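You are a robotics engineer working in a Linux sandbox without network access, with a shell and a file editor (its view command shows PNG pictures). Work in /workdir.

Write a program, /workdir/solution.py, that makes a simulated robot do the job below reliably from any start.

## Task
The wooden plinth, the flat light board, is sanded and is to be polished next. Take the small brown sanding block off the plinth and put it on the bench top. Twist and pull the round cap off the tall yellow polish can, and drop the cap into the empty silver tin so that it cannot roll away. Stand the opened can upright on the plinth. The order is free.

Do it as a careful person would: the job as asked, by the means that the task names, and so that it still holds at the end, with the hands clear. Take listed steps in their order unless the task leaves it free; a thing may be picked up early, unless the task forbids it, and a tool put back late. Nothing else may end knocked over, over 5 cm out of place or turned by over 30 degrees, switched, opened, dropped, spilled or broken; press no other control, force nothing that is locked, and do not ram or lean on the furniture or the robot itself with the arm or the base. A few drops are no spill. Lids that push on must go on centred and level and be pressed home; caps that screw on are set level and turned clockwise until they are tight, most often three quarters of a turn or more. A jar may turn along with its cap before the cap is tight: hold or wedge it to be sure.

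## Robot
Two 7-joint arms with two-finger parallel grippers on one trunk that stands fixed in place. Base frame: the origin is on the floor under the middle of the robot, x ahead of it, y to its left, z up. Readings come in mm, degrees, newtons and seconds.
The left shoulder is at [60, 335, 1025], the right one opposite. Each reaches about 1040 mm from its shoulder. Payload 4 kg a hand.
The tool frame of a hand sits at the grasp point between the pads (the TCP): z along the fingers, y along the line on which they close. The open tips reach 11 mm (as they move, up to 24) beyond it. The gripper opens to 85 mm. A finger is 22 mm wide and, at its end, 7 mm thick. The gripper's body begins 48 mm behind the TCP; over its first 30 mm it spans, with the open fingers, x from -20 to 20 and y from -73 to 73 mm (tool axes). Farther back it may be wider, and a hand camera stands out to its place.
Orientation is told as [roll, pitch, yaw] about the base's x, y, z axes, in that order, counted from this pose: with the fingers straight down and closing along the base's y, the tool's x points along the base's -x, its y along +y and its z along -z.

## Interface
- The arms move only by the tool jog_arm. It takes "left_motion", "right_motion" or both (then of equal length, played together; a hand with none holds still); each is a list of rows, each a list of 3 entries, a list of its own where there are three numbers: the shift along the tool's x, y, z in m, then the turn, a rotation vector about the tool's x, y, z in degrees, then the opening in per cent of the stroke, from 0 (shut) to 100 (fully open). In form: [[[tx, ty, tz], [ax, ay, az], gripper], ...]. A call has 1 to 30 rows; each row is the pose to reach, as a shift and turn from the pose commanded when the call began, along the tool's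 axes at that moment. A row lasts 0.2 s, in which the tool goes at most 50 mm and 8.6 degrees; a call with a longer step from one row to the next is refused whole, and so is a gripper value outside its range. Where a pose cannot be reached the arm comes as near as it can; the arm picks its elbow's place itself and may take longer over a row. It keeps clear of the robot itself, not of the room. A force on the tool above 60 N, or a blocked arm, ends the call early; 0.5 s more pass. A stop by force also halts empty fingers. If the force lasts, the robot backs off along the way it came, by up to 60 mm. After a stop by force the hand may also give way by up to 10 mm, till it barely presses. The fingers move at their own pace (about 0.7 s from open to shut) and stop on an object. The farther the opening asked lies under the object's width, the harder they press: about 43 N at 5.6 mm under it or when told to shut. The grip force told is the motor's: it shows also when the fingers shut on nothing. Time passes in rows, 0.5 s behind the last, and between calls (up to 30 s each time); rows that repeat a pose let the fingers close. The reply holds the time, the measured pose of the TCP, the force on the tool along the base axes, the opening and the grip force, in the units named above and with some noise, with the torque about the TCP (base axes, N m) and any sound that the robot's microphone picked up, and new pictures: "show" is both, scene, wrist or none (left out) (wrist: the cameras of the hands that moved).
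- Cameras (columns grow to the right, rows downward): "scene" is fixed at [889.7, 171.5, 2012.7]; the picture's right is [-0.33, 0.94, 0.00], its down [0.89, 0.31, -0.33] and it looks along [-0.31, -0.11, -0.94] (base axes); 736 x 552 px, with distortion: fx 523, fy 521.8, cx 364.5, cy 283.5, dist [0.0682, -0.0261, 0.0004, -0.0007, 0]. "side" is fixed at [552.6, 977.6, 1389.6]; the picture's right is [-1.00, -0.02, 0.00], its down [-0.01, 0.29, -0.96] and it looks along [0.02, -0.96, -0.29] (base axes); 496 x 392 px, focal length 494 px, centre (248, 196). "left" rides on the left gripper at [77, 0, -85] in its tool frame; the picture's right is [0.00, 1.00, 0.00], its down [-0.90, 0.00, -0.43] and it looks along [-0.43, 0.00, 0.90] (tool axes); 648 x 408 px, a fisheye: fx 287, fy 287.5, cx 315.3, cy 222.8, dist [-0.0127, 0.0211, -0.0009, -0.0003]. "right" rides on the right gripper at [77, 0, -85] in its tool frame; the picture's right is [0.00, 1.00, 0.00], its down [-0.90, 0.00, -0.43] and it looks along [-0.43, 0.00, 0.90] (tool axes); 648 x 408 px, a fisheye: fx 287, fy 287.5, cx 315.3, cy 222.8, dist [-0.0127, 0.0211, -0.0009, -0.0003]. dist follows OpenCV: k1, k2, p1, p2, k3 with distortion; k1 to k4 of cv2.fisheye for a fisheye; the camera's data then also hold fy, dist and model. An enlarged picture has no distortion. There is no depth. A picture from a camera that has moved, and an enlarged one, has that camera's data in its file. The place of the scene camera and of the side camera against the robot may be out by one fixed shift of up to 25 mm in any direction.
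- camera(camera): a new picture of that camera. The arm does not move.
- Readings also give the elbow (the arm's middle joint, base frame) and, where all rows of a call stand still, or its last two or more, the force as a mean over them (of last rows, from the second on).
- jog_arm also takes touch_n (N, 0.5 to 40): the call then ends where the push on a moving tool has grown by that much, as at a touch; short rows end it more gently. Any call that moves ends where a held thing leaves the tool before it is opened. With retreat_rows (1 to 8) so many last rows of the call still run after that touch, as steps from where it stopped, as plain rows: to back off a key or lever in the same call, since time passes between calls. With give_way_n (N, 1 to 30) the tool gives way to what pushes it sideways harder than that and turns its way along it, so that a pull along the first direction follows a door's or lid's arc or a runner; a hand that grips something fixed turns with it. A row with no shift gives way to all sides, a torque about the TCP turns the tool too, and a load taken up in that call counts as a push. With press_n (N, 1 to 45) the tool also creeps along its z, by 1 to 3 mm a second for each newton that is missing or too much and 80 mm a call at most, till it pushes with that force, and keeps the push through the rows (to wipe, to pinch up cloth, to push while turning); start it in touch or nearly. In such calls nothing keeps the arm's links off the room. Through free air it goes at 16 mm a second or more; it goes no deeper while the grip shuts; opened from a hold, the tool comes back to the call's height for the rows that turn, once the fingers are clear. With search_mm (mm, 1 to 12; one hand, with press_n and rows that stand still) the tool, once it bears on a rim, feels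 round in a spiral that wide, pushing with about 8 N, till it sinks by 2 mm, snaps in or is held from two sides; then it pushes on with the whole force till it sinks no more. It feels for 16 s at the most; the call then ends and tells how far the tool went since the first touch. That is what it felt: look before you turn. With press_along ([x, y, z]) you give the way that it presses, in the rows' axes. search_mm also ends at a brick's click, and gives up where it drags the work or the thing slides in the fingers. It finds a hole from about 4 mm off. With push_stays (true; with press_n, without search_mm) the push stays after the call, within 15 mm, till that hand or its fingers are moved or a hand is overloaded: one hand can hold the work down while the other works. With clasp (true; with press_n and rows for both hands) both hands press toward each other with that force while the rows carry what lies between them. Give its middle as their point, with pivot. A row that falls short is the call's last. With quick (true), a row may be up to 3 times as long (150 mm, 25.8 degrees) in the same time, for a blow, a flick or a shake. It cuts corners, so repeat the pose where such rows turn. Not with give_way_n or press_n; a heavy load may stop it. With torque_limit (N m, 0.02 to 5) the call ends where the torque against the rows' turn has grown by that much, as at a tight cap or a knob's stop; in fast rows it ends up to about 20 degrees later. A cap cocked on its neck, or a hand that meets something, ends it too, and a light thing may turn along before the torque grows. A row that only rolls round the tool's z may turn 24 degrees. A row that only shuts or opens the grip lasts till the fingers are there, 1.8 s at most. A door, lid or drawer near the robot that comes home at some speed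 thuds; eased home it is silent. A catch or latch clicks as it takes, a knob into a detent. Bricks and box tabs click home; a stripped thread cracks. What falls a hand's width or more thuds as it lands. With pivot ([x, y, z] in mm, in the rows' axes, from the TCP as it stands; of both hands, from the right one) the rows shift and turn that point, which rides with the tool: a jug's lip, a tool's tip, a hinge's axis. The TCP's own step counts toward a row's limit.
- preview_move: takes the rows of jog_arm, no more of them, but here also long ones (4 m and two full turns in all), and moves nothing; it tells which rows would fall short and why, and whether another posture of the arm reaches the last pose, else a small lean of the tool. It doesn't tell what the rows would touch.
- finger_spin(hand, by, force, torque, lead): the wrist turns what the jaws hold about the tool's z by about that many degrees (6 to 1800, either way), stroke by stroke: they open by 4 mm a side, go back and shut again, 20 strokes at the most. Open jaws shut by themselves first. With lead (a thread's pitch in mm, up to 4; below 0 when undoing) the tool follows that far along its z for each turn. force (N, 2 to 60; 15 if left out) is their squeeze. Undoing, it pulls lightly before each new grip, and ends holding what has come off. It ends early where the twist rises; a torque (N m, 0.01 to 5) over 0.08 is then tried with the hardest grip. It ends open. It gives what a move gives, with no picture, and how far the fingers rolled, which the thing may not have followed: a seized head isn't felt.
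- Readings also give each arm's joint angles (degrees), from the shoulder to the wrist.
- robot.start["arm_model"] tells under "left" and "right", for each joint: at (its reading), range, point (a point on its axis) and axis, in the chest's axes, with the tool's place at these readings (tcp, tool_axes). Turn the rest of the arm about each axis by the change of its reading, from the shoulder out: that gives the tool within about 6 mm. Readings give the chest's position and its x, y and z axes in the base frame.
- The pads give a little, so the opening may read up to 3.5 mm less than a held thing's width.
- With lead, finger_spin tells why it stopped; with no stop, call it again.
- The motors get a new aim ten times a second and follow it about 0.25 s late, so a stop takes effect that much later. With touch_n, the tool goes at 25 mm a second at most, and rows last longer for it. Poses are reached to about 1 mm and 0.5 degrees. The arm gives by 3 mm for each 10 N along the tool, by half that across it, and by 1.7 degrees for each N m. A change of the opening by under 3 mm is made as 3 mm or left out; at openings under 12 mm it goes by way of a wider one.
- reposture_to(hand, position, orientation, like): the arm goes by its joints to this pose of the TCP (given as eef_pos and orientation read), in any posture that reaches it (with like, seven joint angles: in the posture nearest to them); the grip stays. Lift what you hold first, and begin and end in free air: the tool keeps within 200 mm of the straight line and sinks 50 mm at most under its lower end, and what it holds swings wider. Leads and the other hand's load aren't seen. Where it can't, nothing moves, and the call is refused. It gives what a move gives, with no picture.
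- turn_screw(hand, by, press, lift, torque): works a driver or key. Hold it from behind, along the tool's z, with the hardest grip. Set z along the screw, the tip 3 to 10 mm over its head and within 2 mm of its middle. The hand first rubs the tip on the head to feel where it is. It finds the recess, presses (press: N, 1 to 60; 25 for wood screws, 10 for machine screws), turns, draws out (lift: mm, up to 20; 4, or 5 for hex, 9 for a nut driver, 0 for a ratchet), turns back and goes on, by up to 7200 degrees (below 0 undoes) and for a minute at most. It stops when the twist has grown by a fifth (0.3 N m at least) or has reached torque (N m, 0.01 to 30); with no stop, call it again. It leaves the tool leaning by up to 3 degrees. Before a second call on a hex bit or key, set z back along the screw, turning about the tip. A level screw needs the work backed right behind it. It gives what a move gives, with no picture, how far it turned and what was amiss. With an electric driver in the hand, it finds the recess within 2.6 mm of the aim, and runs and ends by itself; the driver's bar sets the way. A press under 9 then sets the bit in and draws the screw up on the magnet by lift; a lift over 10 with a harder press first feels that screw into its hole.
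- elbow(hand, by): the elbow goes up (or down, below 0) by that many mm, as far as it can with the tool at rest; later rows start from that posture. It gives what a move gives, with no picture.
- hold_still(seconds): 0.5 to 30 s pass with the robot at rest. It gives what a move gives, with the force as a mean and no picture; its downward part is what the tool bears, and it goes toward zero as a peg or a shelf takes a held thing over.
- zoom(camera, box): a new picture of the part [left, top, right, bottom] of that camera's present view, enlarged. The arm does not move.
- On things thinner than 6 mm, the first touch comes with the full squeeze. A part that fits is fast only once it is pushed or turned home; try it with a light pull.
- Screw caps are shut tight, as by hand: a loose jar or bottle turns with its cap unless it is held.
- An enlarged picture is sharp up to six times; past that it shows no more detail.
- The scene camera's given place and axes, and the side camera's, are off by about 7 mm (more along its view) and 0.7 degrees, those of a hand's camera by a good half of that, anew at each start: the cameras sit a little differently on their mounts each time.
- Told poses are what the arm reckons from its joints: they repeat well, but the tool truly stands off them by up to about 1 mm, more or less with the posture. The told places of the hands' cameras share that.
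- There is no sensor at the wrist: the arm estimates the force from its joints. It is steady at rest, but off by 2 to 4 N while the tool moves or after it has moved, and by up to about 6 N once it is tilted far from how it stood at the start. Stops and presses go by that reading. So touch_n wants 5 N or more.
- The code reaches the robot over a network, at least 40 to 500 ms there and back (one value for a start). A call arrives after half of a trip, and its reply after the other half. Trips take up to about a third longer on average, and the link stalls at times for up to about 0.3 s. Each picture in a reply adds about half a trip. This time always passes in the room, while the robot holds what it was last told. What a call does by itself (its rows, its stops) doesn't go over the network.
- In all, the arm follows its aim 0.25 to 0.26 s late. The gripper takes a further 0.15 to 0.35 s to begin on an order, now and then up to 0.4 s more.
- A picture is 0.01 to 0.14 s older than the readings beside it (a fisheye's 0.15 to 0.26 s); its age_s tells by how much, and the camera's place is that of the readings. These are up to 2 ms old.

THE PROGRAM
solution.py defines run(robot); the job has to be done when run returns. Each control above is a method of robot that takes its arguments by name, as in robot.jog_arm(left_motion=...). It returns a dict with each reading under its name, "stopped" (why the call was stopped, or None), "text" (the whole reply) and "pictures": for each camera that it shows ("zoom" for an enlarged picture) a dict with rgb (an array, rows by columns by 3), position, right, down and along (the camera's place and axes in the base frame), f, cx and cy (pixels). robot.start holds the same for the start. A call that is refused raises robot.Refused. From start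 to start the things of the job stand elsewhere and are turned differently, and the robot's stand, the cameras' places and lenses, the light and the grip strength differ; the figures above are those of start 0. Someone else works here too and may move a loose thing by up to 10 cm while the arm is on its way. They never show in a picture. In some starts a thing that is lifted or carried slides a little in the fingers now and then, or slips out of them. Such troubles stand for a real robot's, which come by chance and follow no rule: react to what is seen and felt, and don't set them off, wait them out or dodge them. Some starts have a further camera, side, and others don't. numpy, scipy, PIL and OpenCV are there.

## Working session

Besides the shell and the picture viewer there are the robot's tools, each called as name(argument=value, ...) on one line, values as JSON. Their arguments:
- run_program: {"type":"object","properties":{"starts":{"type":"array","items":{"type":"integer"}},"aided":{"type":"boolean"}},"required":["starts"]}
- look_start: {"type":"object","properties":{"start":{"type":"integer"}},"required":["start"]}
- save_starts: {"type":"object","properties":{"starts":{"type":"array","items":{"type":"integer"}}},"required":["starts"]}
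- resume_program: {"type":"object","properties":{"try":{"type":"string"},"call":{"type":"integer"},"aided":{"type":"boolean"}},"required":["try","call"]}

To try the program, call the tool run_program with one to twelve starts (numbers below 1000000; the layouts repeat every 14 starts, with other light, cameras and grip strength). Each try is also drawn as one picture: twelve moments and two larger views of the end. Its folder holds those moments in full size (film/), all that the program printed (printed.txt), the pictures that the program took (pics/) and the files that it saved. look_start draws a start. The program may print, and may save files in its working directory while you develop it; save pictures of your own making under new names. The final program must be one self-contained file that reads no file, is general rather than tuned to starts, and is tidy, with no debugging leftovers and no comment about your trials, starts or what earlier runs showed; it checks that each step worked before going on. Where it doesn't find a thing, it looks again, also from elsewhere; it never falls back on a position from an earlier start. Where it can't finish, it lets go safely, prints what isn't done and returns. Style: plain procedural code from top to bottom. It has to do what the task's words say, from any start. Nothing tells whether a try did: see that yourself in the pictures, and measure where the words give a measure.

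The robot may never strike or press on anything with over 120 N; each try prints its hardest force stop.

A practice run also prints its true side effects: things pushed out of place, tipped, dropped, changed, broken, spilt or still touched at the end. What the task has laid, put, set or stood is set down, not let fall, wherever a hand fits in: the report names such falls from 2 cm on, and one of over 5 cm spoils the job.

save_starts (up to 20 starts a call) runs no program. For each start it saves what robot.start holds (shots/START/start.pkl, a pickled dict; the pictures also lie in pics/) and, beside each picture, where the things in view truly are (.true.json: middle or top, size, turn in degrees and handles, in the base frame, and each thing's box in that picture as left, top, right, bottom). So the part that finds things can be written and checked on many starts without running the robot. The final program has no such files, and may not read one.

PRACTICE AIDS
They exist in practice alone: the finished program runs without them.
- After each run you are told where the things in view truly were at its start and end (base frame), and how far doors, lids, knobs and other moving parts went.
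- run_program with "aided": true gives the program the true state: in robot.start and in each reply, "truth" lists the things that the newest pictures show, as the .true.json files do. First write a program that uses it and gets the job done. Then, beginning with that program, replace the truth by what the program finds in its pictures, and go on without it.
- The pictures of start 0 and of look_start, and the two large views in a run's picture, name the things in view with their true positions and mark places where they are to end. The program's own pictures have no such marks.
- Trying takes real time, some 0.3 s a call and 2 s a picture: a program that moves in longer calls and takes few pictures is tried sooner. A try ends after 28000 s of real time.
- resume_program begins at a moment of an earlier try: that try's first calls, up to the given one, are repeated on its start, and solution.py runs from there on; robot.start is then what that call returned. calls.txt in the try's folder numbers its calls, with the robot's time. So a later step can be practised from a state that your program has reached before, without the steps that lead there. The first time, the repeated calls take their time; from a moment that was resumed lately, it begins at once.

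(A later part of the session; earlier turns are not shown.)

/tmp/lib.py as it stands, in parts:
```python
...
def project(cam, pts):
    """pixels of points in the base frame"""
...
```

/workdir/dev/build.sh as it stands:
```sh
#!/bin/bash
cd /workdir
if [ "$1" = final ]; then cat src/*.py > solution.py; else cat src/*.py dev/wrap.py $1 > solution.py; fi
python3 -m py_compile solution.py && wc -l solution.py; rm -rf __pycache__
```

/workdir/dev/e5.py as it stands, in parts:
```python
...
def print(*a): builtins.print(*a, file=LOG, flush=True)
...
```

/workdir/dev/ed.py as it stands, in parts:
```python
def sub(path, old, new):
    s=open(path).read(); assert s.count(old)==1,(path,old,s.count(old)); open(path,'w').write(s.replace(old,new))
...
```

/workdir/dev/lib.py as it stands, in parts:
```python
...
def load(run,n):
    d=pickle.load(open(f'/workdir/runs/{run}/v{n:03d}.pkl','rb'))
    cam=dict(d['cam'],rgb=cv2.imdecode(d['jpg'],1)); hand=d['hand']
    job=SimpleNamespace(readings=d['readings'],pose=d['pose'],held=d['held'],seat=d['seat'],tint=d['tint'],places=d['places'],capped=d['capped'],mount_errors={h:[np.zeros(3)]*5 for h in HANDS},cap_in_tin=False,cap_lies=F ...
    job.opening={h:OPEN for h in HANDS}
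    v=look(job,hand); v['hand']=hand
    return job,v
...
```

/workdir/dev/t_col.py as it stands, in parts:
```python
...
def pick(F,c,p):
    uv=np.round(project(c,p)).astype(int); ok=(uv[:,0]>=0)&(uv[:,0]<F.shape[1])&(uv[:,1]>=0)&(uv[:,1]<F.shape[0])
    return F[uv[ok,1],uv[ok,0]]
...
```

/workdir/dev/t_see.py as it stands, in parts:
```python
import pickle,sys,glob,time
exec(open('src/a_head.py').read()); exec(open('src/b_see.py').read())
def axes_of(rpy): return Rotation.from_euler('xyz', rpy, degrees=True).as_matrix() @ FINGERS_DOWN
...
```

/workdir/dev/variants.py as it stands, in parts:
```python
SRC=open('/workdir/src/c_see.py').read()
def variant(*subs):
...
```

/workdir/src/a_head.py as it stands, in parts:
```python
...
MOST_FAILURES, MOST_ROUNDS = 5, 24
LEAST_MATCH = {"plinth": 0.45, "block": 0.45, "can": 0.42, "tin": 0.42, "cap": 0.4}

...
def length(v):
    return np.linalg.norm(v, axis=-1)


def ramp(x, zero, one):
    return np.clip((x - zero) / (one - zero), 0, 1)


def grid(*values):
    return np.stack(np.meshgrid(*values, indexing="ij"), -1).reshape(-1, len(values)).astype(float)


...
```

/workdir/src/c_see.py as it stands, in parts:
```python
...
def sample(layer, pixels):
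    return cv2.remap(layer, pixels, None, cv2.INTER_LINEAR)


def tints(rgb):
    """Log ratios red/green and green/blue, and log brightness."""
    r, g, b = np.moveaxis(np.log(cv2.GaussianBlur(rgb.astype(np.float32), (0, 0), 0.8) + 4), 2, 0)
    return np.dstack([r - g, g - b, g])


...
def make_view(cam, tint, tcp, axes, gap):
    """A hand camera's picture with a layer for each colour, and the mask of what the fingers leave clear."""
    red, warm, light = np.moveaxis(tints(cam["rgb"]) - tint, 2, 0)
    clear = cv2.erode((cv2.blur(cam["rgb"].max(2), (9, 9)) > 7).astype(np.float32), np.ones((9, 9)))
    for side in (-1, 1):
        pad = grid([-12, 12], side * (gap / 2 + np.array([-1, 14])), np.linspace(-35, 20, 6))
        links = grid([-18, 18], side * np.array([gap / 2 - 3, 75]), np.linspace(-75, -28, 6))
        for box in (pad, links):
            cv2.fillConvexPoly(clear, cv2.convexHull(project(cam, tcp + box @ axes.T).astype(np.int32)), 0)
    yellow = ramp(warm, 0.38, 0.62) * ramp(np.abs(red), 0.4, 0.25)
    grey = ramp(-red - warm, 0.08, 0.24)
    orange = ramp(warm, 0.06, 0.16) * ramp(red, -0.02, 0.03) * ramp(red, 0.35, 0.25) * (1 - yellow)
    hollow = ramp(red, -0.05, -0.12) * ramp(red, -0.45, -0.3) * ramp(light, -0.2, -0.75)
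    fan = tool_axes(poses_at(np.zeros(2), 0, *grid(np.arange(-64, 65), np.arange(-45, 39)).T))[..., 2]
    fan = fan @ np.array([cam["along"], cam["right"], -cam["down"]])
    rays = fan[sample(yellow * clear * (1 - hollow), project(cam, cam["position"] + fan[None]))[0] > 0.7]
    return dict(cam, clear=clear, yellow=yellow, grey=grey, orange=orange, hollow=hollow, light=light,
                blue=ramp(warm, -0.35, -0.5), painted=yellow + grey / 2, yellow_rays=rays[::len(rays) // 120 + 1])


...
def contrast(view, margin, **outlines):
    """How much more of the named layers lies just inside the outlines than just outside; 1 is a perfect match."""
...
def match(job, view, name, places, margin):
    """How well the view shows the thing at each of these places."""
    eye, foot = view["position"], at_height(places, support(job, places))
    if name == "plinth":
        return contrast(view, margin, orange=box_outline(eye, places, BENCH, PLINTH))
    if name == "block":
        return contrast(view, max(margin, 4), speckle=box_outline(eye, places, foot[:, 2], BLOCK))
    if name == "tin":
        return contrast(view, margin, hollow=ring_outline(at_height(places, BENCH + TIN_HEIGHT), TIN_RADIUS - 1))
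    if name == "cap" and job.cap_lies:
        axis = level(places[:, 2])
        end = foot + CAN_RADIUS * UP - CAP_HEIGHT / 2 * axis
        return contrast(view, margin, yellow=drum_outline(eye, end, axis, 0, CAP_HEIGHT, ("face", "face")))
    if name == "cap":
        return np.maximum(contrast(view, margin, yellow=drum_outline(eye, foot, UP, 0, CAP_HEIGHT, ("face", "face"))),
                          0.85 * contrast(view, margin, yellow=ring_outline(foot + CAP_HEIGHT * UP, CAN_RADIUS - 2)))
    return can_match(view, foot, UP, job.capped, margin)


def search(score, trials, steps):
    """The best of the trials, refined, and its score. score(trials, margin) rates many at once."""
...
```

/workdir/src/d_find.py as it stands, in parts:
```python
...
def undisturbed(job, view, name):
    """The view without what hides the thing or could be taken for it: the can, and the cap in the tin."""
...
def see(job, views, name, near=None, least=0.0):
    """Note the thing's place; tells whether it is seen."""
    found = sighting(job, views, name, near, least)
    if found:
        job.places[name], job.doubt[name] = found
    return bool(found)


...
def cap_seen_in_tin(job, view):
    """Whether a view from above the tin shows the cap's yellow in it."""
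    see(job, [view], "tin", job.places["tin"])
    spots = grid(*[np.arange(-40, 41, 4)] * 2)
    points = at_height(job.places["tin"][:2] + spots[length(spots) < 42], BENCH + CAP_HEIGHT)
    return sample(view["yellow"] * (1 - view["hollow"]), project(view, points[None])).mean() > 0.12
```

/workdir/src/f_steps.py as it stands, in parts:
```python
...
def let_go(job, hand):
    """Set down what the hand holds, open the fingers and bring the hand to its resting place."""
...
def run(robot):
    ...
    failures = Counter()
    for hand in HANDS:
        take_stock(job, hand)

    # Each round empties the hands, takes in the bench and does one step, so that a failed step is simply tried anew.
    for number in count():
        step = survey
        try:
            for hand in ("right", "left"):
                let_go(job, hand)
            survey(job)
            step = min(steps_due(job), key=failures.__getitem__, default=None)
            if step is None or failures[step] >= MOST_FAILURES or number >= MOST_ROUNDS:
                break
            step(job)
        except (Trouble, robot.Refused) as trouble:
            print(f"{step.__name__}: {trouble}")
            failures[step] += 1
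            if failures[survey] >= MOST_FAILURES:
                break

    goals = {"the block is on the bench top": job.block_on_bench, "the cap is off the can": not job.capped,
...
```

```bash
cd /workdir; grep -n -A3 "> cap_seen_in_tin" runs/013_start30/log.txt | cut -c1-200; echo; grep -h -A2 "> cap_seen_in_tin" runs/0{09,10,11,12,13}*/log.txt | grep -v "^--" | grep -v "> cap_seen" | paste - - | awk '{$1=$1};1' | cut -c1-120
```

```text
351:  > cap_seen_in_tin [] t 207.9
352-    . v53r tin [ 638.7 -492.8    0. ] q 0.88 err [ 2.7 -1.8  0. ]
353-    = False
354-  > find ['cap', 'can', 'tin'] t 207.9
--
479:    > cap_seen_in_tin [] t 250.6
480-      . v73r tin [ 693.6 -622.4    0. ] q 0.42 err [  57.6 -131.4    0. ]
481-      = False
482-    !! drop_cap Trouble('the cap is not to be seen in the tin')
--
613:  > cap_seen_in_tin [] t 345.6
614-    . v99r tin [ 451.7 -862.3    0. ] q 0.31 err [-184.3 -371.3    0. ]
615-    = False
616-  > find ['cap', 'can', 'tin'] t 345.6
--
994:  > cap_seen_in_tin [] t 520.3
995-    . v165r tin [ 637.8 -492.7    0. ] q 0.41 err [ 1.8 -1.7  0. ]
996-    = False
997-  > find ['cap', 'can', 'tin'] t 520.3
--
1043:  > cap_seen_in_tin [] t 537.5
1044-    . v172r tin [ 637.  -493.3    0. ] q 0.61 err [ 1.  -2.3  0. ]
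1045-    = True
1046-> let_go ['right'] t 537.5

. v53r tin [ 519. -520. 0.] q 0.28 err [-117. -29. 0.] = True
. v41r tin [ 711. -411. 0.] q 0.27 err [ 0. -7. 0.] = True
. v41r tin [ 560. -527. 0.] q 0.30 err [-109. -33. 0.] = True
. v61r tin [ 773.1 -174. 0. ] q 0.41 err [ 2.1 -3. 0. ] = True
. v41r tin [ 663.1 -267. 0. ] q 0.47 err [2.1 0. 0. ] = True
. v41r tin [ 754. -465. 0.] q 0.40 err [ -57. -129. 0.] = True
. v49r tin [ 723.6 -364.5 0. ] q 0.46 err [1.6 0.5 0. ] = True
. v53r tin [ 784.5 -272.5 0. ] q 0.48 err [ 1.5 -1.5 0. ] = True
. v53r tin [ 933. -280.5 0. ] q 0.47 err [ 3. -6.5 0. ] = True
. v53r tin [ 623. -243. 0.] q 0.53 err [1. 1. 0.] = True
. v43r tin [ 876.9 -273.7 0. ] q 0.21 err [ 26.9 -15.7 0. ] = True
. v53r tin [ 673. -226.3 0. ] q 0.34 err [ 4. -3.3 0. ] = True
. v53r tin [ 636.5 -495.6 0. ] q 0.24 err [ 0.5 -4.6 0. ] = True
. v53r tin [ 774.4 -172.3 0. ] q 0.34 err [ 3.4 -1.3 0. ] = True
. v41r tin [ 661.9 -266.9 0. ] q 0.35 err [0.9 0.1 0. ] = True
. v51r tin [ 722.5 -365.4 0. ] q 0.29 err [ 0.5 -0.4 0. ] = True
. v61r tin [ 783.5 -273.4 0. ] q 0.42 err [ 0.5 -2.4 0. ] = True
. v55r tin [ 687.4 -176. 0. ] q 0.27 err [ 2.4 -3. 0. ] = True
. v51r tin [ 918.2 -296.8 0. ] q 0.27 err [-11.8 -21.8 0. ] = True
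. v55r tin [ 622.8 -247.8 0. ] q 0.36 err [ 0.8 -3.8 0. ] = True
. v53r tin [ 671.8 -221.4 0. ] q 0.30 err [2.8 1.6 0. ] = True
. v53r tin [ 670.3 -227.3 0. ] q 0.36 err [ 1.3 -4.3 0. ] = True
. v41r tin [ 594.4 -412.6 0. ] q 0.24 err [-116.6 -8.6 0. ] = True
. v55r tin [ 619.4 -255.7 0. ] q 0.22 err [ 2.4 -3.7 0. ] = True
. v41r tin [ 573.6 -442.4 0. ] q 0.30 err [-95.4 51.6 0. ] = True
. v45r tin [ 812.1 -356.9 0. ] q 0.20 err [ 1.1 -20.9 0. ] = True
. v55r tin [ 687.2 -175.9 0. ] q 0.29 err [ 2.2 -2.9 0. ] = True
. v53r tin [ 933.1 -299.2 0. ] q 0.18 err [ 3.1 -24.2 0. ] = True
. v57r tin [ 622.2 -248.2 0. ] q 0.32 err [ 0.2 -4.2 0. ] = True
. v53r tin [ 671. -221.3 0. ] q 0.42 err [2. 1.7 0. ] = True
. v37r tin [ 853.6 -263. 0. ] q 0.72 err [ 3.6 -5. 0. ] = False
. v86r tin [ 853.5 -262.1 0. ] q 0.75 err [ 3.5 -4.1 0. ] = False
. v135r tin [ 852.8 -262.6 0. ] q 0.73 err [ 2.8 -4.6 0. ] = False
. v149r tin [ 853.1 -263. 0. ] q 0.72 err [ 3.1 -5. 0. ] = False
. v159r tin [ 853.3 -262.9 0. ] q 0.76 err [ 3.3 -4.9 0. ] = False
. v35r tin [ 714.2 -407.2 0. ] q 0.81 err [ 3.2 -3.2 0. ] = False
. v55r tin [ 594.2 -418.6 0. ] q 0.24 err [-117.8 -14.6 0. ] = True
. v35r tin [ 669.3 -494.3 0. ] q 0.87 err [ 0.3 -0.3 0. ] = False
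. v118r tin [ 669. -493.8 0. ] q 0.87 err [0. 0.2 0. ] = False
. v162r tin [ 669.8 -493.8 0. ] q 0.87 err [0.8 0.2 0. ] = False
. v206r tin [ 669.3 -493.8 0. ] q 0.88 err [0.3 0.2 0. ] = False
. v250r tin [ 669.3 -493.8 0. ] q 0.87 err [0.3 0.2 0. ] = False
. v35r tin [ 660.8 -268.7 0. ] q 0.61 err [-0.2 -1.7 0. ] = False
. v120r tin [ 661. -268. 0.] q 0.68 err [ 0. -1. 0.] = False
. v158r tin [ 660.6 -268.6 0. ] q 0.64 err [-0.4 -1.6 0. ] = False
. v196r tin [ 660.7 -268.2 0. ] q 0.64 err [-0.3 -1.2 0. ] = False
. v234r tin [ 660.2 -268. 0. ] q 0.68 err [-0.8 -1. 0. ] = False
. v278l tin [ 662.3 -268.5 0. ] q 0.48 err [ 1.3 -1.5 0. ] = True
. v37r tin [ 815. -337.1 0. ] q 0.83 err [ 4. -1.1 0. ] = False
. v65r tin [ 806.2 -353. 0. ] q 0.22 err [ -4.8 -17. 0. ] = True
. v35r tin [ 720.4 -366.5 0. ] q 0.75 err [-1.6 -1.5 0. ] = False
. v66r tin [ 720.6 -366.4 0. ] q 0.74 err [-1.4 -1.4 0. ] = False
. v86r tin [ 722.4 -365.2 0. ] q 0.38 err [ 0.4 -0.2 0. ] = True
. v37r tin [ 853. -263.2 0. ] q 0.77 err [ 3. -5.2 0. ] = False
. v57r tin [ 852.3 -262.9 0. ] q 0.30 err [ 2.3 -4.9 0. ] = True
. v47r tin [ 675.2 -227.4 0. ] q 0.68 err [ 5.2 -3.4 0. ] = False
. v66r tin [ 674.4 -224. 0. ] q 0.69 err [4.4 0. 0. ] = False
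. v121r tin [ 673.9 -224.8 0. ] q 0.61 err [ 3.9 -0.8 0. ] = False
. v141r tin [ 671.4 -223.6 0. ] q 0.44 err [1.4 0.4 0. ] = True
. v53r tin [ 638.7 -492.8 0. ] q 0.88 err [ 2.7 -1.8 0. ] = False
. v73r tin [ 693.6 -622.4 0. ] q 0.42 err [ 57.6 -131.4 0. ] = False
. v99r tin [ 451.7 -862.3 0. ] q 0.31 err [-184.3 -371.3 0. ] = False
. v165r tin [ 637.8 -492.7 0. ] q 0.41 err [ 1.8 -1.7 0. ] = False
. v172r tin [ 637. -493.3 0. ] q 0.61 err [ 1. -2.3 0. ] = True
. v35r tin [ 668.8 -494.5 0. ] q 0.81 err [-0.2 -0.5 0. ] = False
. v60r tin [ 669.5 -493.8 0. ] q 0.87 err [0.5 0.2 0. ] = False
. v107r tin [ 668.8 -493.5 0. ] q 0.84 err [-0.2 0.5 0. ] = False
. v117r tin [ 668.5 -494. 0. ] q 0.80 err [-0.5 -0. 0. ] = False
. v127r tin [ 669.3 -494. 0. ] q 0.90 err [ 0.3 -0. 0. ] = False
. v47r tin [ 772.6 -173. 0. ] q 0.72 err [ 1.6 -2. 0. ] = False
. v67r tin [ 771.8 -171. 0. ] q 0.29 err [ 0.8 -0. 0. ] = True
. v43r tin [ 660.2 -267.5 0. ] q 0.63 err [-0.8 -0.5 0. ] = False
. v63r tin [ 662.5 -267. 0. ] q 0.35 err [1.5 0. 0. ] = True
. v47r tin [ 784.2 -270.9 0. ] q 0.70 err [1.2 0.1 0. ] = False
. v86r tin [ 784.7 -270.4 0. ] q 0.76 err [1.7 0.6 0. ] = False
. v90r tin [ 784.2 -270.4 0. ] q 0.77 err [1.2 0.6 0. ] = False
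. v94r tin [ 783.8 -270.6 0. ] q 0.70 err [0.8 0.4 0. ] = False
. v98r tin [ 784.1 -271.2 0. ] q 0.73 err [ 1.1 -0.2 0. ] = False
```

```bash
cd /workdir; python3 dev/lib.py 2 013_start30:73 165 172 160
```

```text
(no output)
```

View /workdir/view/a.png

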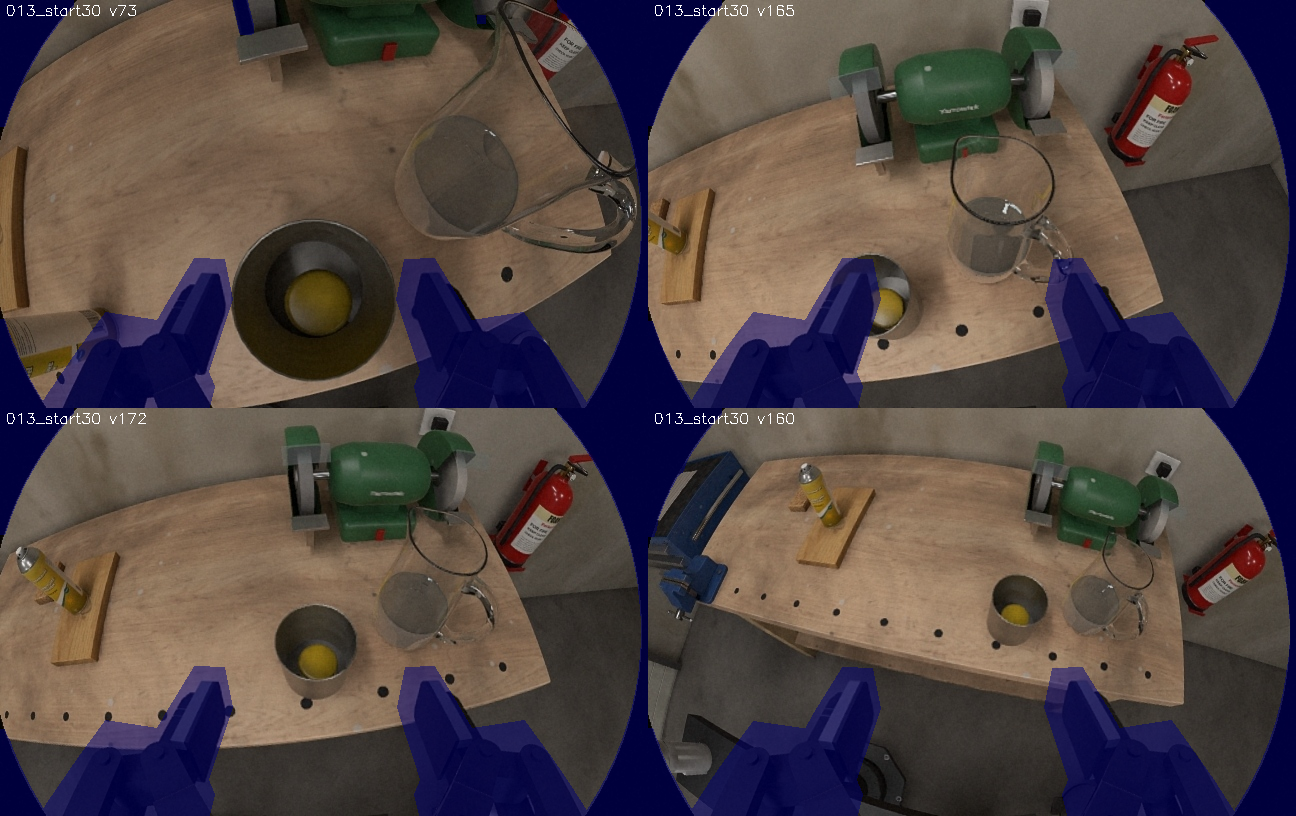

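```bash
cd /workdir; cat > dev/t_tin.py <<'EOF'
import sys; sys.path.insert(0,'/workdir/dev')
from lib import *
import lib, random
random.seed(1)
items=[]
for run in sorted(glob.glob('/workdir/runs/0[01][90123]_*')):
    if run.split('/')[-1][:3] not in('009','010','011','012','013'): continue
    fs=sorted(glob.glob(run+'/v*.pkl')); pick={True:[],False:[]}
    for f in fs:
        d=pickle.load(open(f,'rb')); W=d['W']
        if 'tin' not in d['shown'] or d['held'][d['hand']]: continue
        t=np.array(W['tin']['centre']); c=d['cam']
        if c['position'][2]<1130 or length(t-c['position'])>620: continue
        px=project(c,np.r_[t[:2],995][None])[0]
        if not(90<px[0]<560 and 40<px[1]<330): continue
        inside='cap' in W and length(np.array(W['cap']['centre'])[:2]-t[:2])<35 and W['cap']['centre'][2]<960
        pick[bool(inside)].append((run.split('/')[-1],int(f[-7:-4]),t[:2],bool(inside)))
    for k in pick: items+=random.sample(pick[k],min(2,len(pick[k])))
pickle.dump(items,open('/workdir/dev/tin_items.pkl','wb')); print(len(items),sum(i[3] for i in items))
EOF
python3 dev/t_tin.py
cat > dev/t_tin2.py <<'EOF'
import sys; sys.path.insert(0,'/workdir/dev')
from lib import *
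items=pickle.load(open('/workdir/dev/tin_items.pkl','rb'))
def layers(v,job):
    red,warm,light=np.moveaxis(tints(v['rgb'])-job.tint[v['hand']],2,0)
    return dict(old=v['hollow'],
      dy=np.maximum(v['hollow'],ramp(warm,0.05,0.25)*ramp(red,0.1,0.0)*ramp(red,-0.45,-0.3)*ramp(light,-0.3,-0.85)),
      dark=ramp(red,0.1,0.0)*ramp(red,-0.45,-0.3)*ramp(light,-0.3,-0.9),
      dark2=ramp(red,0.08,-0.02)*ramp(red,-0.45,-0.3)*ramp(light,-0.4,-1.1),
      dark3=ramp(red,-0.45,-0.3)*ramp(light,-0.3,-0.9))
res={}
for run,n,t,inside in items:
    job,v=load(run,n)
    v=undisturbed(job,v,'tin')
    for k,L in layers(v,job).items():
        vv=dict(v,hollow=L.astype(np.float32))
        sc=lambda p,m: match(job,vv,'tin',p,m)
        st=np.array([12,12,0])
        p,q=search(sc,grid(t[0]+np.arange(-8,9,8),t[1]+np.arange(-8,9,8),[0]),np.array([8,8,0]))
        G=grid(np.arange(480,1120,12),np.arange(-850,520,12),[0]); G=G[length(G[:,:2]-t)>90]
        pf,qf=search(sc,G,st)
        res.setdefault((k,inside),[]).append((q,qf,length(p[:2]-t),run,n,pf))
for k,r in sorted(res.items()):
    a=np.array([x[:3] for x in r]); w=r[np.argmin(a[:,0]-a[:,1])]
    print(k,len(r),'true q pct',np.percentile(a[:,0],[0,10,50]).round(2).tolist(),'false',np.percentile(a[:,1],[50,90,100]).round(2).tolist(),'lost',(a[:,0]<a[:,1]).sum(),'err',np.percentile(a[:,2],[50,90,100]).round(1).tolist(),w[3:])
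EOF
time python3 dev/t_tin2.py
```

```text
165 74
('dark', False) 91 true q pct [0.5, 0.59, 0.7] false [0.37, 0.43, 0.62] lost 0 err [5.1, 9.6, 11.4] ('013_start34', 14, array([ 852.7, -796.7,    0. ]))
('dark', True) 74 true q pct [0.35, 0.46, 0.64] false [0.37, 0.45, 0.53] lost 2 err [3.9, 6.6, 18.6] ('010_start43', 103, array([721.6, 429.7,   0. ]))
('dark2', False) 91 true q pct [0.42, 0.54, 0.67] false [0.33, 0.39, 0.51] lost 0 err [4.8, 9.4, 11.3] ('013_start35', 7, array([708.7, 372.6,   0. ]))
('dark2', True) 74 true q pct [0.19, 0.31, 0.56] false [0.33, 0.41, 0.46] lost 13 err [3.4, 6.8, 18.3] ('010_start43', 103, array([720.8, 430.4,   0. ]))
('dark3', False) 91 true q pct [0.5, 0.6, 0.7] false [0.37, 0.44, 0.62] lost 0 err [5.0, 9.6, 11.4] ('013_start34', 14, array([ 852.7, -796.7,    0. ]))
('dark3', True) 74 true q pct [0.41, 0.51, 0.67] false [0.38, 0.46, 0.53] lost 0 err [3.9, 6.6, 18.3] ('013_start30', 138, array([ 570.7, -831.2,    0. ]))
('dy', False) 91 true q pct [0.41, 0.47, 0.63] false [0.39, 0.49, 0.59] lost 4 err [5.2, 9.6, 14.5] ('013_start35', 7, array([708.8, 371.8,   0. ]))
('dy', True) 74 true q pct [0.31, 0.35, 0.49] false [0.39, 0.46, 0.6] lost 16 err [3.2, 7.9, 16.9] ('010_start35', 76, array([711. , 384.6,   0. ]))
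('old', False) 91 true q pct [0.38, 0.47, 0.63] false [0.39, 0.52, 0.66] lost 6 err [5.2, 9.6, 14.5] ('013_start34', 14, array([ 853.4, -799.6,    0. ]))
('old', True) 74 true q pct [0.01, 0.03, 0.19] false [0.39, 0.46, 0.6] lost 65 err [5.3, 10.5, 17.7] ('009_start19', 53, array([ 717., -664.,    0.]))
real	0m42.708s
user	0m42.536s
sys	0m0.348s
```

```bash
cd /workdir; cat > dev/t_tin3.py <<'EOF'
import sys; sys.path.insert(0,'/workdir/dev')
from lib import *
def layers(v,job):
    red,warm,light=np.moveaxis(tints(v['rgb'])-job.tint[v['hand']],2,0)
    return dict(old=v['hollow'],
      dark3=ramp(red,-0.45,-0.3)*ramp(light,-0.3,-0.9),
      dark4=ramp(red,-0.45,-0.3)*ramp(light,-0.2,-0.75),
      dark5=ramp(red,-0.4,-0.28)*ramp(light,-0.3,-0.8)*ramp(warm,-0.5,-0.35),
      dark6=ramp(light,-0.3,-0.9))
res={}
for run in sorted(glob.glob('/workdir/runs/0[01][90123]_*')):
    r=run.split('/')[-1]
    if r[:3] not in('009','010','011','012','013'): continue
    fs=sorted(glob.glob(run+'/v*.pkl')); 
    for f in fs:
        d=pickle.load(open(f,'rb')); W=d['W']; n=int(f[-7:-4])
        if 'tin' not in d['shown']: continue
        t=np.array(W['tin']['centre'])[:2]
        if n<=2: kind='survey'+d['hand']
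        elif d['held'][d['hand']]=='cap' and length(t-d['pose'][d['hand']][:2])<120: kind='near%d'%(d['pose'][d['hand']][2]<1060)
        else: continue
        job,v=load(r,n); v=undisturbed(job,v,'tin')
        for k,L in layers(v,job).items():
            vv=dict(v,hollow=L.astype(np.float32))
            sc=lambda p,m: match(job,vv,'tin',p,m)
            p,q=search(sc,grid(t[0]+np.arange(-8,9,8),t[1]+np.arange(-8,9,8),[0]),np.array([8,8,0]))
            G=grid(np.arange(480,1120,12),np.arange(-850,520,12),[0]) if n<=2 else grid(t[0]+np.arange(-120,121,8),t[1]+np.arange(-120,121,8),[0])
            G=G[length(G[:,:2]-t)>70]
            pf,qf=search(sc,G,np.array([12,12,0]))
            res.setdefault((kind,k),[]).append((q,qf,length(p[:2]-t),r,n,pf))
for k,r in sorted(res.items()):
    a=np.array([x[:3] for x in r]); w=r[np.argmin(a[:,0]-a[:,1])]
    print(k,len(r),'true q pct',np.percentile(a[:,0],[0,10,50]).round(2).tolist(),'false',np.percentile(a[:,1],[50,90,100]).round(2).tolist(),'lost',(a[:,0]<a[:,1]).sum(),'err',np.percentile(a[:,2],[50,90,100]).round(1).tolist(),w[3:])
EOF
time python3 dev/t_tin3.py
```

```text
('near0', 'dark3') 118 true q pct [0.57, 0.66, 0.77] false [0.13, 0.22, 0.3] lost 0 err [3.6, 5.1, 7.2] ('011_start32', 48, array([ 561. , -198.7,    0. ]))
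('near0', 'dark4') 118 true q pct [0.58, 0.64, 0.78] false [0.15, 0.23, 0.33] lost 0 err [3.6, 5.5, 7.5] ('013_start30', 66, array([ 680.4, -631.2,    0. ]))
('near0', 'dark5') 118 true q pct [0.6, 0.68, 0.78] false [0.14, 0.23, 0.36] lost 0 err [3.5, 5.2, 7.5] ('013_start30', 66, array([ 680.4, -631.2,    0. ]))
('near0', 'dark6') 118 true q pct [0.57, 0.66, 0.77] false [0.14, 0.22, 0.3] lost 0 err [3.6, 5.1, 7.2] ('011_start32', 48, array([ 561. , -198.7,    0. ]))
('near0', 'old') 118 true q pct [0.63, 0.74, 0.91] false [0.12, 0.26, 0.4] lost 0 err [4.0, 5.7, 7.3] ('011_start43', 46, array([ 646.7, -160.6,    0. ]))
('near1', 'dark3') 39 true q pct [0.71, 0.75, 0.81] false [0.11, 0.24, 0.3] lost 0 err [3.5, 4.4, 4.7] ('009_start19', 40, array([ 550.6, -595.8,    0. ]))
('near1', 'dark4') 39 true q pct [0.61, 0.74, 0.84] false [0.14, 0.25, 0.3] lost 0 err [3.6, 4.3, 5.1] ('009_start19', 40, array([ 550.4, -597.7,    0. ]))
('near1', 'dark5') 39 true q pct [0.71, 0.77, 0.86] false [0.12, 0.25, 0.29] lost 0 err [3.6, 4.3, 5.0] ('009_start19', 40, array([ 550.4, -597.7,    0. ]))
('near1', 'dark6') 39 true q pct [0.71, 0.75, 0.81] false [0.12, 0.24, 0.3] lost 0 err [3.5, 4.4, 4.7] ('009_start19', 40, array([ 550.6, -595.8,    0. ]))
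('near1', 'old') 39 true q pct [0.85, 0.88, 0.95] false [0.09, 0.28, 0.34] lost 0 err [4.2, 5.5, 6.1] ('009_start19', 40, array([ 551. , -597.3,    0. ]))
('surveyleft', 'dark3') 46 true q pct [0.34, 0.49, 0.75] false [0.29, 0.33, 0.36] lost 0 err [9.6, 17.6, 23.7] ('009_start19', 1, array([ 879.7, -706.7,    0. ]))
('surveyleft', 'dark4') 46 true q pct [0.29, 0.5, 0.65] false [0.33, 0.37, 0.41] lost 1 err [9.2, 17.9, 23.7] ('009_start19', 1, array([ 960. , -486.3,    0. ]))
('surveyleft', 'dark5') 46 true q pct [0.32, 0.51, 0.74] false [0.34, 0.38, 0.41] lost 1 err [9.6, 17.8, 23.6] ('009_start19', 1, array([ 967.4, -493.7,    0. ]))
('surveyleft', 'dark6') 46 true q pct [0.34, 0.49, 0.75] false [0.28, 0.37, 0.39] lost 0 err [9.6, 17.6, 23.7] ('009_start19', 1, array([ 876. , -654.2,    0. ]))
('surveyleft', 'old') 46 true q pct [0.29, 0.36, 0.49] false [0.33, 0.38, 0.46] lost 3 err [10.2, 19.1, 26.8] ('009_start19', 1, array([ 896.3, -378.2,    0. ]))
('surveyright', 'dark3') 46 true q pct [0.54, 0.62, 0.72] false [0.36, 0.4, 0.42] lost 0 err [5.6, 10.0, 12.4] ('012_start35', 2, array([711.7, 373.3,   0. ]))
('surveyright', 'dark4') 46 true q pct [0.6, 0.68, 0.74] false [0.39, 0.42, 0.45] lost 0 err [5.0, 9.9, 11.8] ('012_start35', 2, array([711.7, 373.3,   0. ]))
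('surveyright', 'dark5') 46 true q pct [0.59, 0.67, 0.74] false [0.3, 0.37, 0.38] lost 0 err [5.3, 10.2, 12.7] ('013_start35', 2, array([ 893.2, -547. ,    0. ]))
('surveyright', 'dark6') 46 true q pct [0.54, 0.62, 0.72] false [0.37, 0.39, 0.41] lost 0 err [5.6, 10.0, 12.4] ('013_start35', 2, array([876.7, 338.7,   0. ]))
('surveyright', 'old') 46 true q pct [0.4, 0.46, 0.56] false [0.39, 0.42, 0.43] lost 0 err [6.5, 11.0, 14.1] ('010_start40', 2, array([756.7, 435.4,   0. ]))
real	0m40.834s
user	0m40.413s
sys	0m0.420s
```

```bash
cd /workdir; sed -i "s/      dark3=ramp(red,-0.45,-0.3)\*ramp(light,-0.3,-0.9))/      dark5=ramp(red,-0.4,-0.28)*ramp(light,-0.3,-0.8)*ramp(warm,-0.5,-0.35),dark7=ramp(red,-0.4,-0.28)*ramp(light,-0.25,-0.8)*ramp(warm,-0.5,-0.35))/; /^      dy=/d; /^      dark=/d; /^      dark2=/d" dev/t_tin2.py; python3 dev/t_tin2.py
```

```text
('dark5', False) 91 true q pct [0.5, 0.61, 0.72] false [0.34, 0.44, 0.57] lost 0 err [5.1, 9.6, 11.4] ('013_start34', 14, array([ 852.6, -800.3,    0. ]))
('dark5', True) 74 true q pct [0.44, 0.56, 0.69] false [0.33, 0.43, 0.54] lost 0 err [3.9, 6.6, 18.3] ('013_start30', 138, array([ 570.7, -831.2,    0. ]))
('dark7', False) 91 true q pct [0.49, 0.61, 0.71] false [0.34, 0.44, 0.57] lost 1 err [5.0, 9.6, 11.5] ('013_start34', 14, array([ 852.6, -800.3,    0. ]))
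('dark7', True) 74 true q pct [0.41, 0.55, 0.67] false [0.33, 0.43, 0.55] lost 1 err [4.0, 6.5, 18.3] ('013_start30', 138, array([ 568.3, -829.6,    0. ]))
('old', False) 91 true q pct [0.38, 0.47, 0.63] false [0.39, 0.52, 0.66] lost 6 err [5.2, 9.6, 14.5] ('013_start34', 14, array([ 853.4, -799.6,    0. ]))
('old', True) 74 true q pct [0.01, 0.03, 0.19] false [0.39, 0.46, 0.6] lost 65 err [5.3, 10.5, 17.7] ('009_start19', 53, array([ 717., -664.,    0.]))
```

```bash
cd /workdir; python3 - <<'EOF'
import sys; sys.path.insert(0,'dev')
from ed import *
sub('src/c_see.py','''    hollow = ramp(red, -0.05, -0.12) * ramp(red, -0.45, -0.3) * ramp(light, -0.2, -0.75)
''','''    dark = ramp(light, -0.3, -0.8) * ramp(red, -0.4, -0.28) * ramp(warm, -0.5, -0.35)
    tinny = ramp(red, -0.05, -0.12) * ramp(red, -0.45, -0.3) * ramp(light, -0.2, -0.75)
''')
sub('src/c_see.py','sample(yellow * clear * (1 - hollow), project','sample(yellow * clear * (1 - tinny), project')
sub('src/c_see.py','orange=orange, hollow=hollow, light=light,','orange=orange, dark=dark, tinny=tinny, light=light,')
sub('src/c_see.py','contrast(view, margin, hollow=ring_outline','contrast(view, margin, dark=ring_outline')
sub('src/d_find.py','(1 - view["hollow"])','(1 - view["tinny"])')
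sub('src/d_find.py','see(job, [view], "tin", job.places["tin"])','see(job, [view], "tin", job.places["tin"], 0.55)')
sub('src/a_head.py','"tin": 0.42','"tin": 0.46')
sub('src/f_steps.py','''                break

    goals =''','''                break
    for hand in ("right", "left"):
        with suppress(Trouble, robot.Refused):
            let_go(job, hand)

    goals =''')
EOF
grep -n hollow src/*.py dev/wrap.py; dev/build.sh
```

```text
1193 solution.py
```

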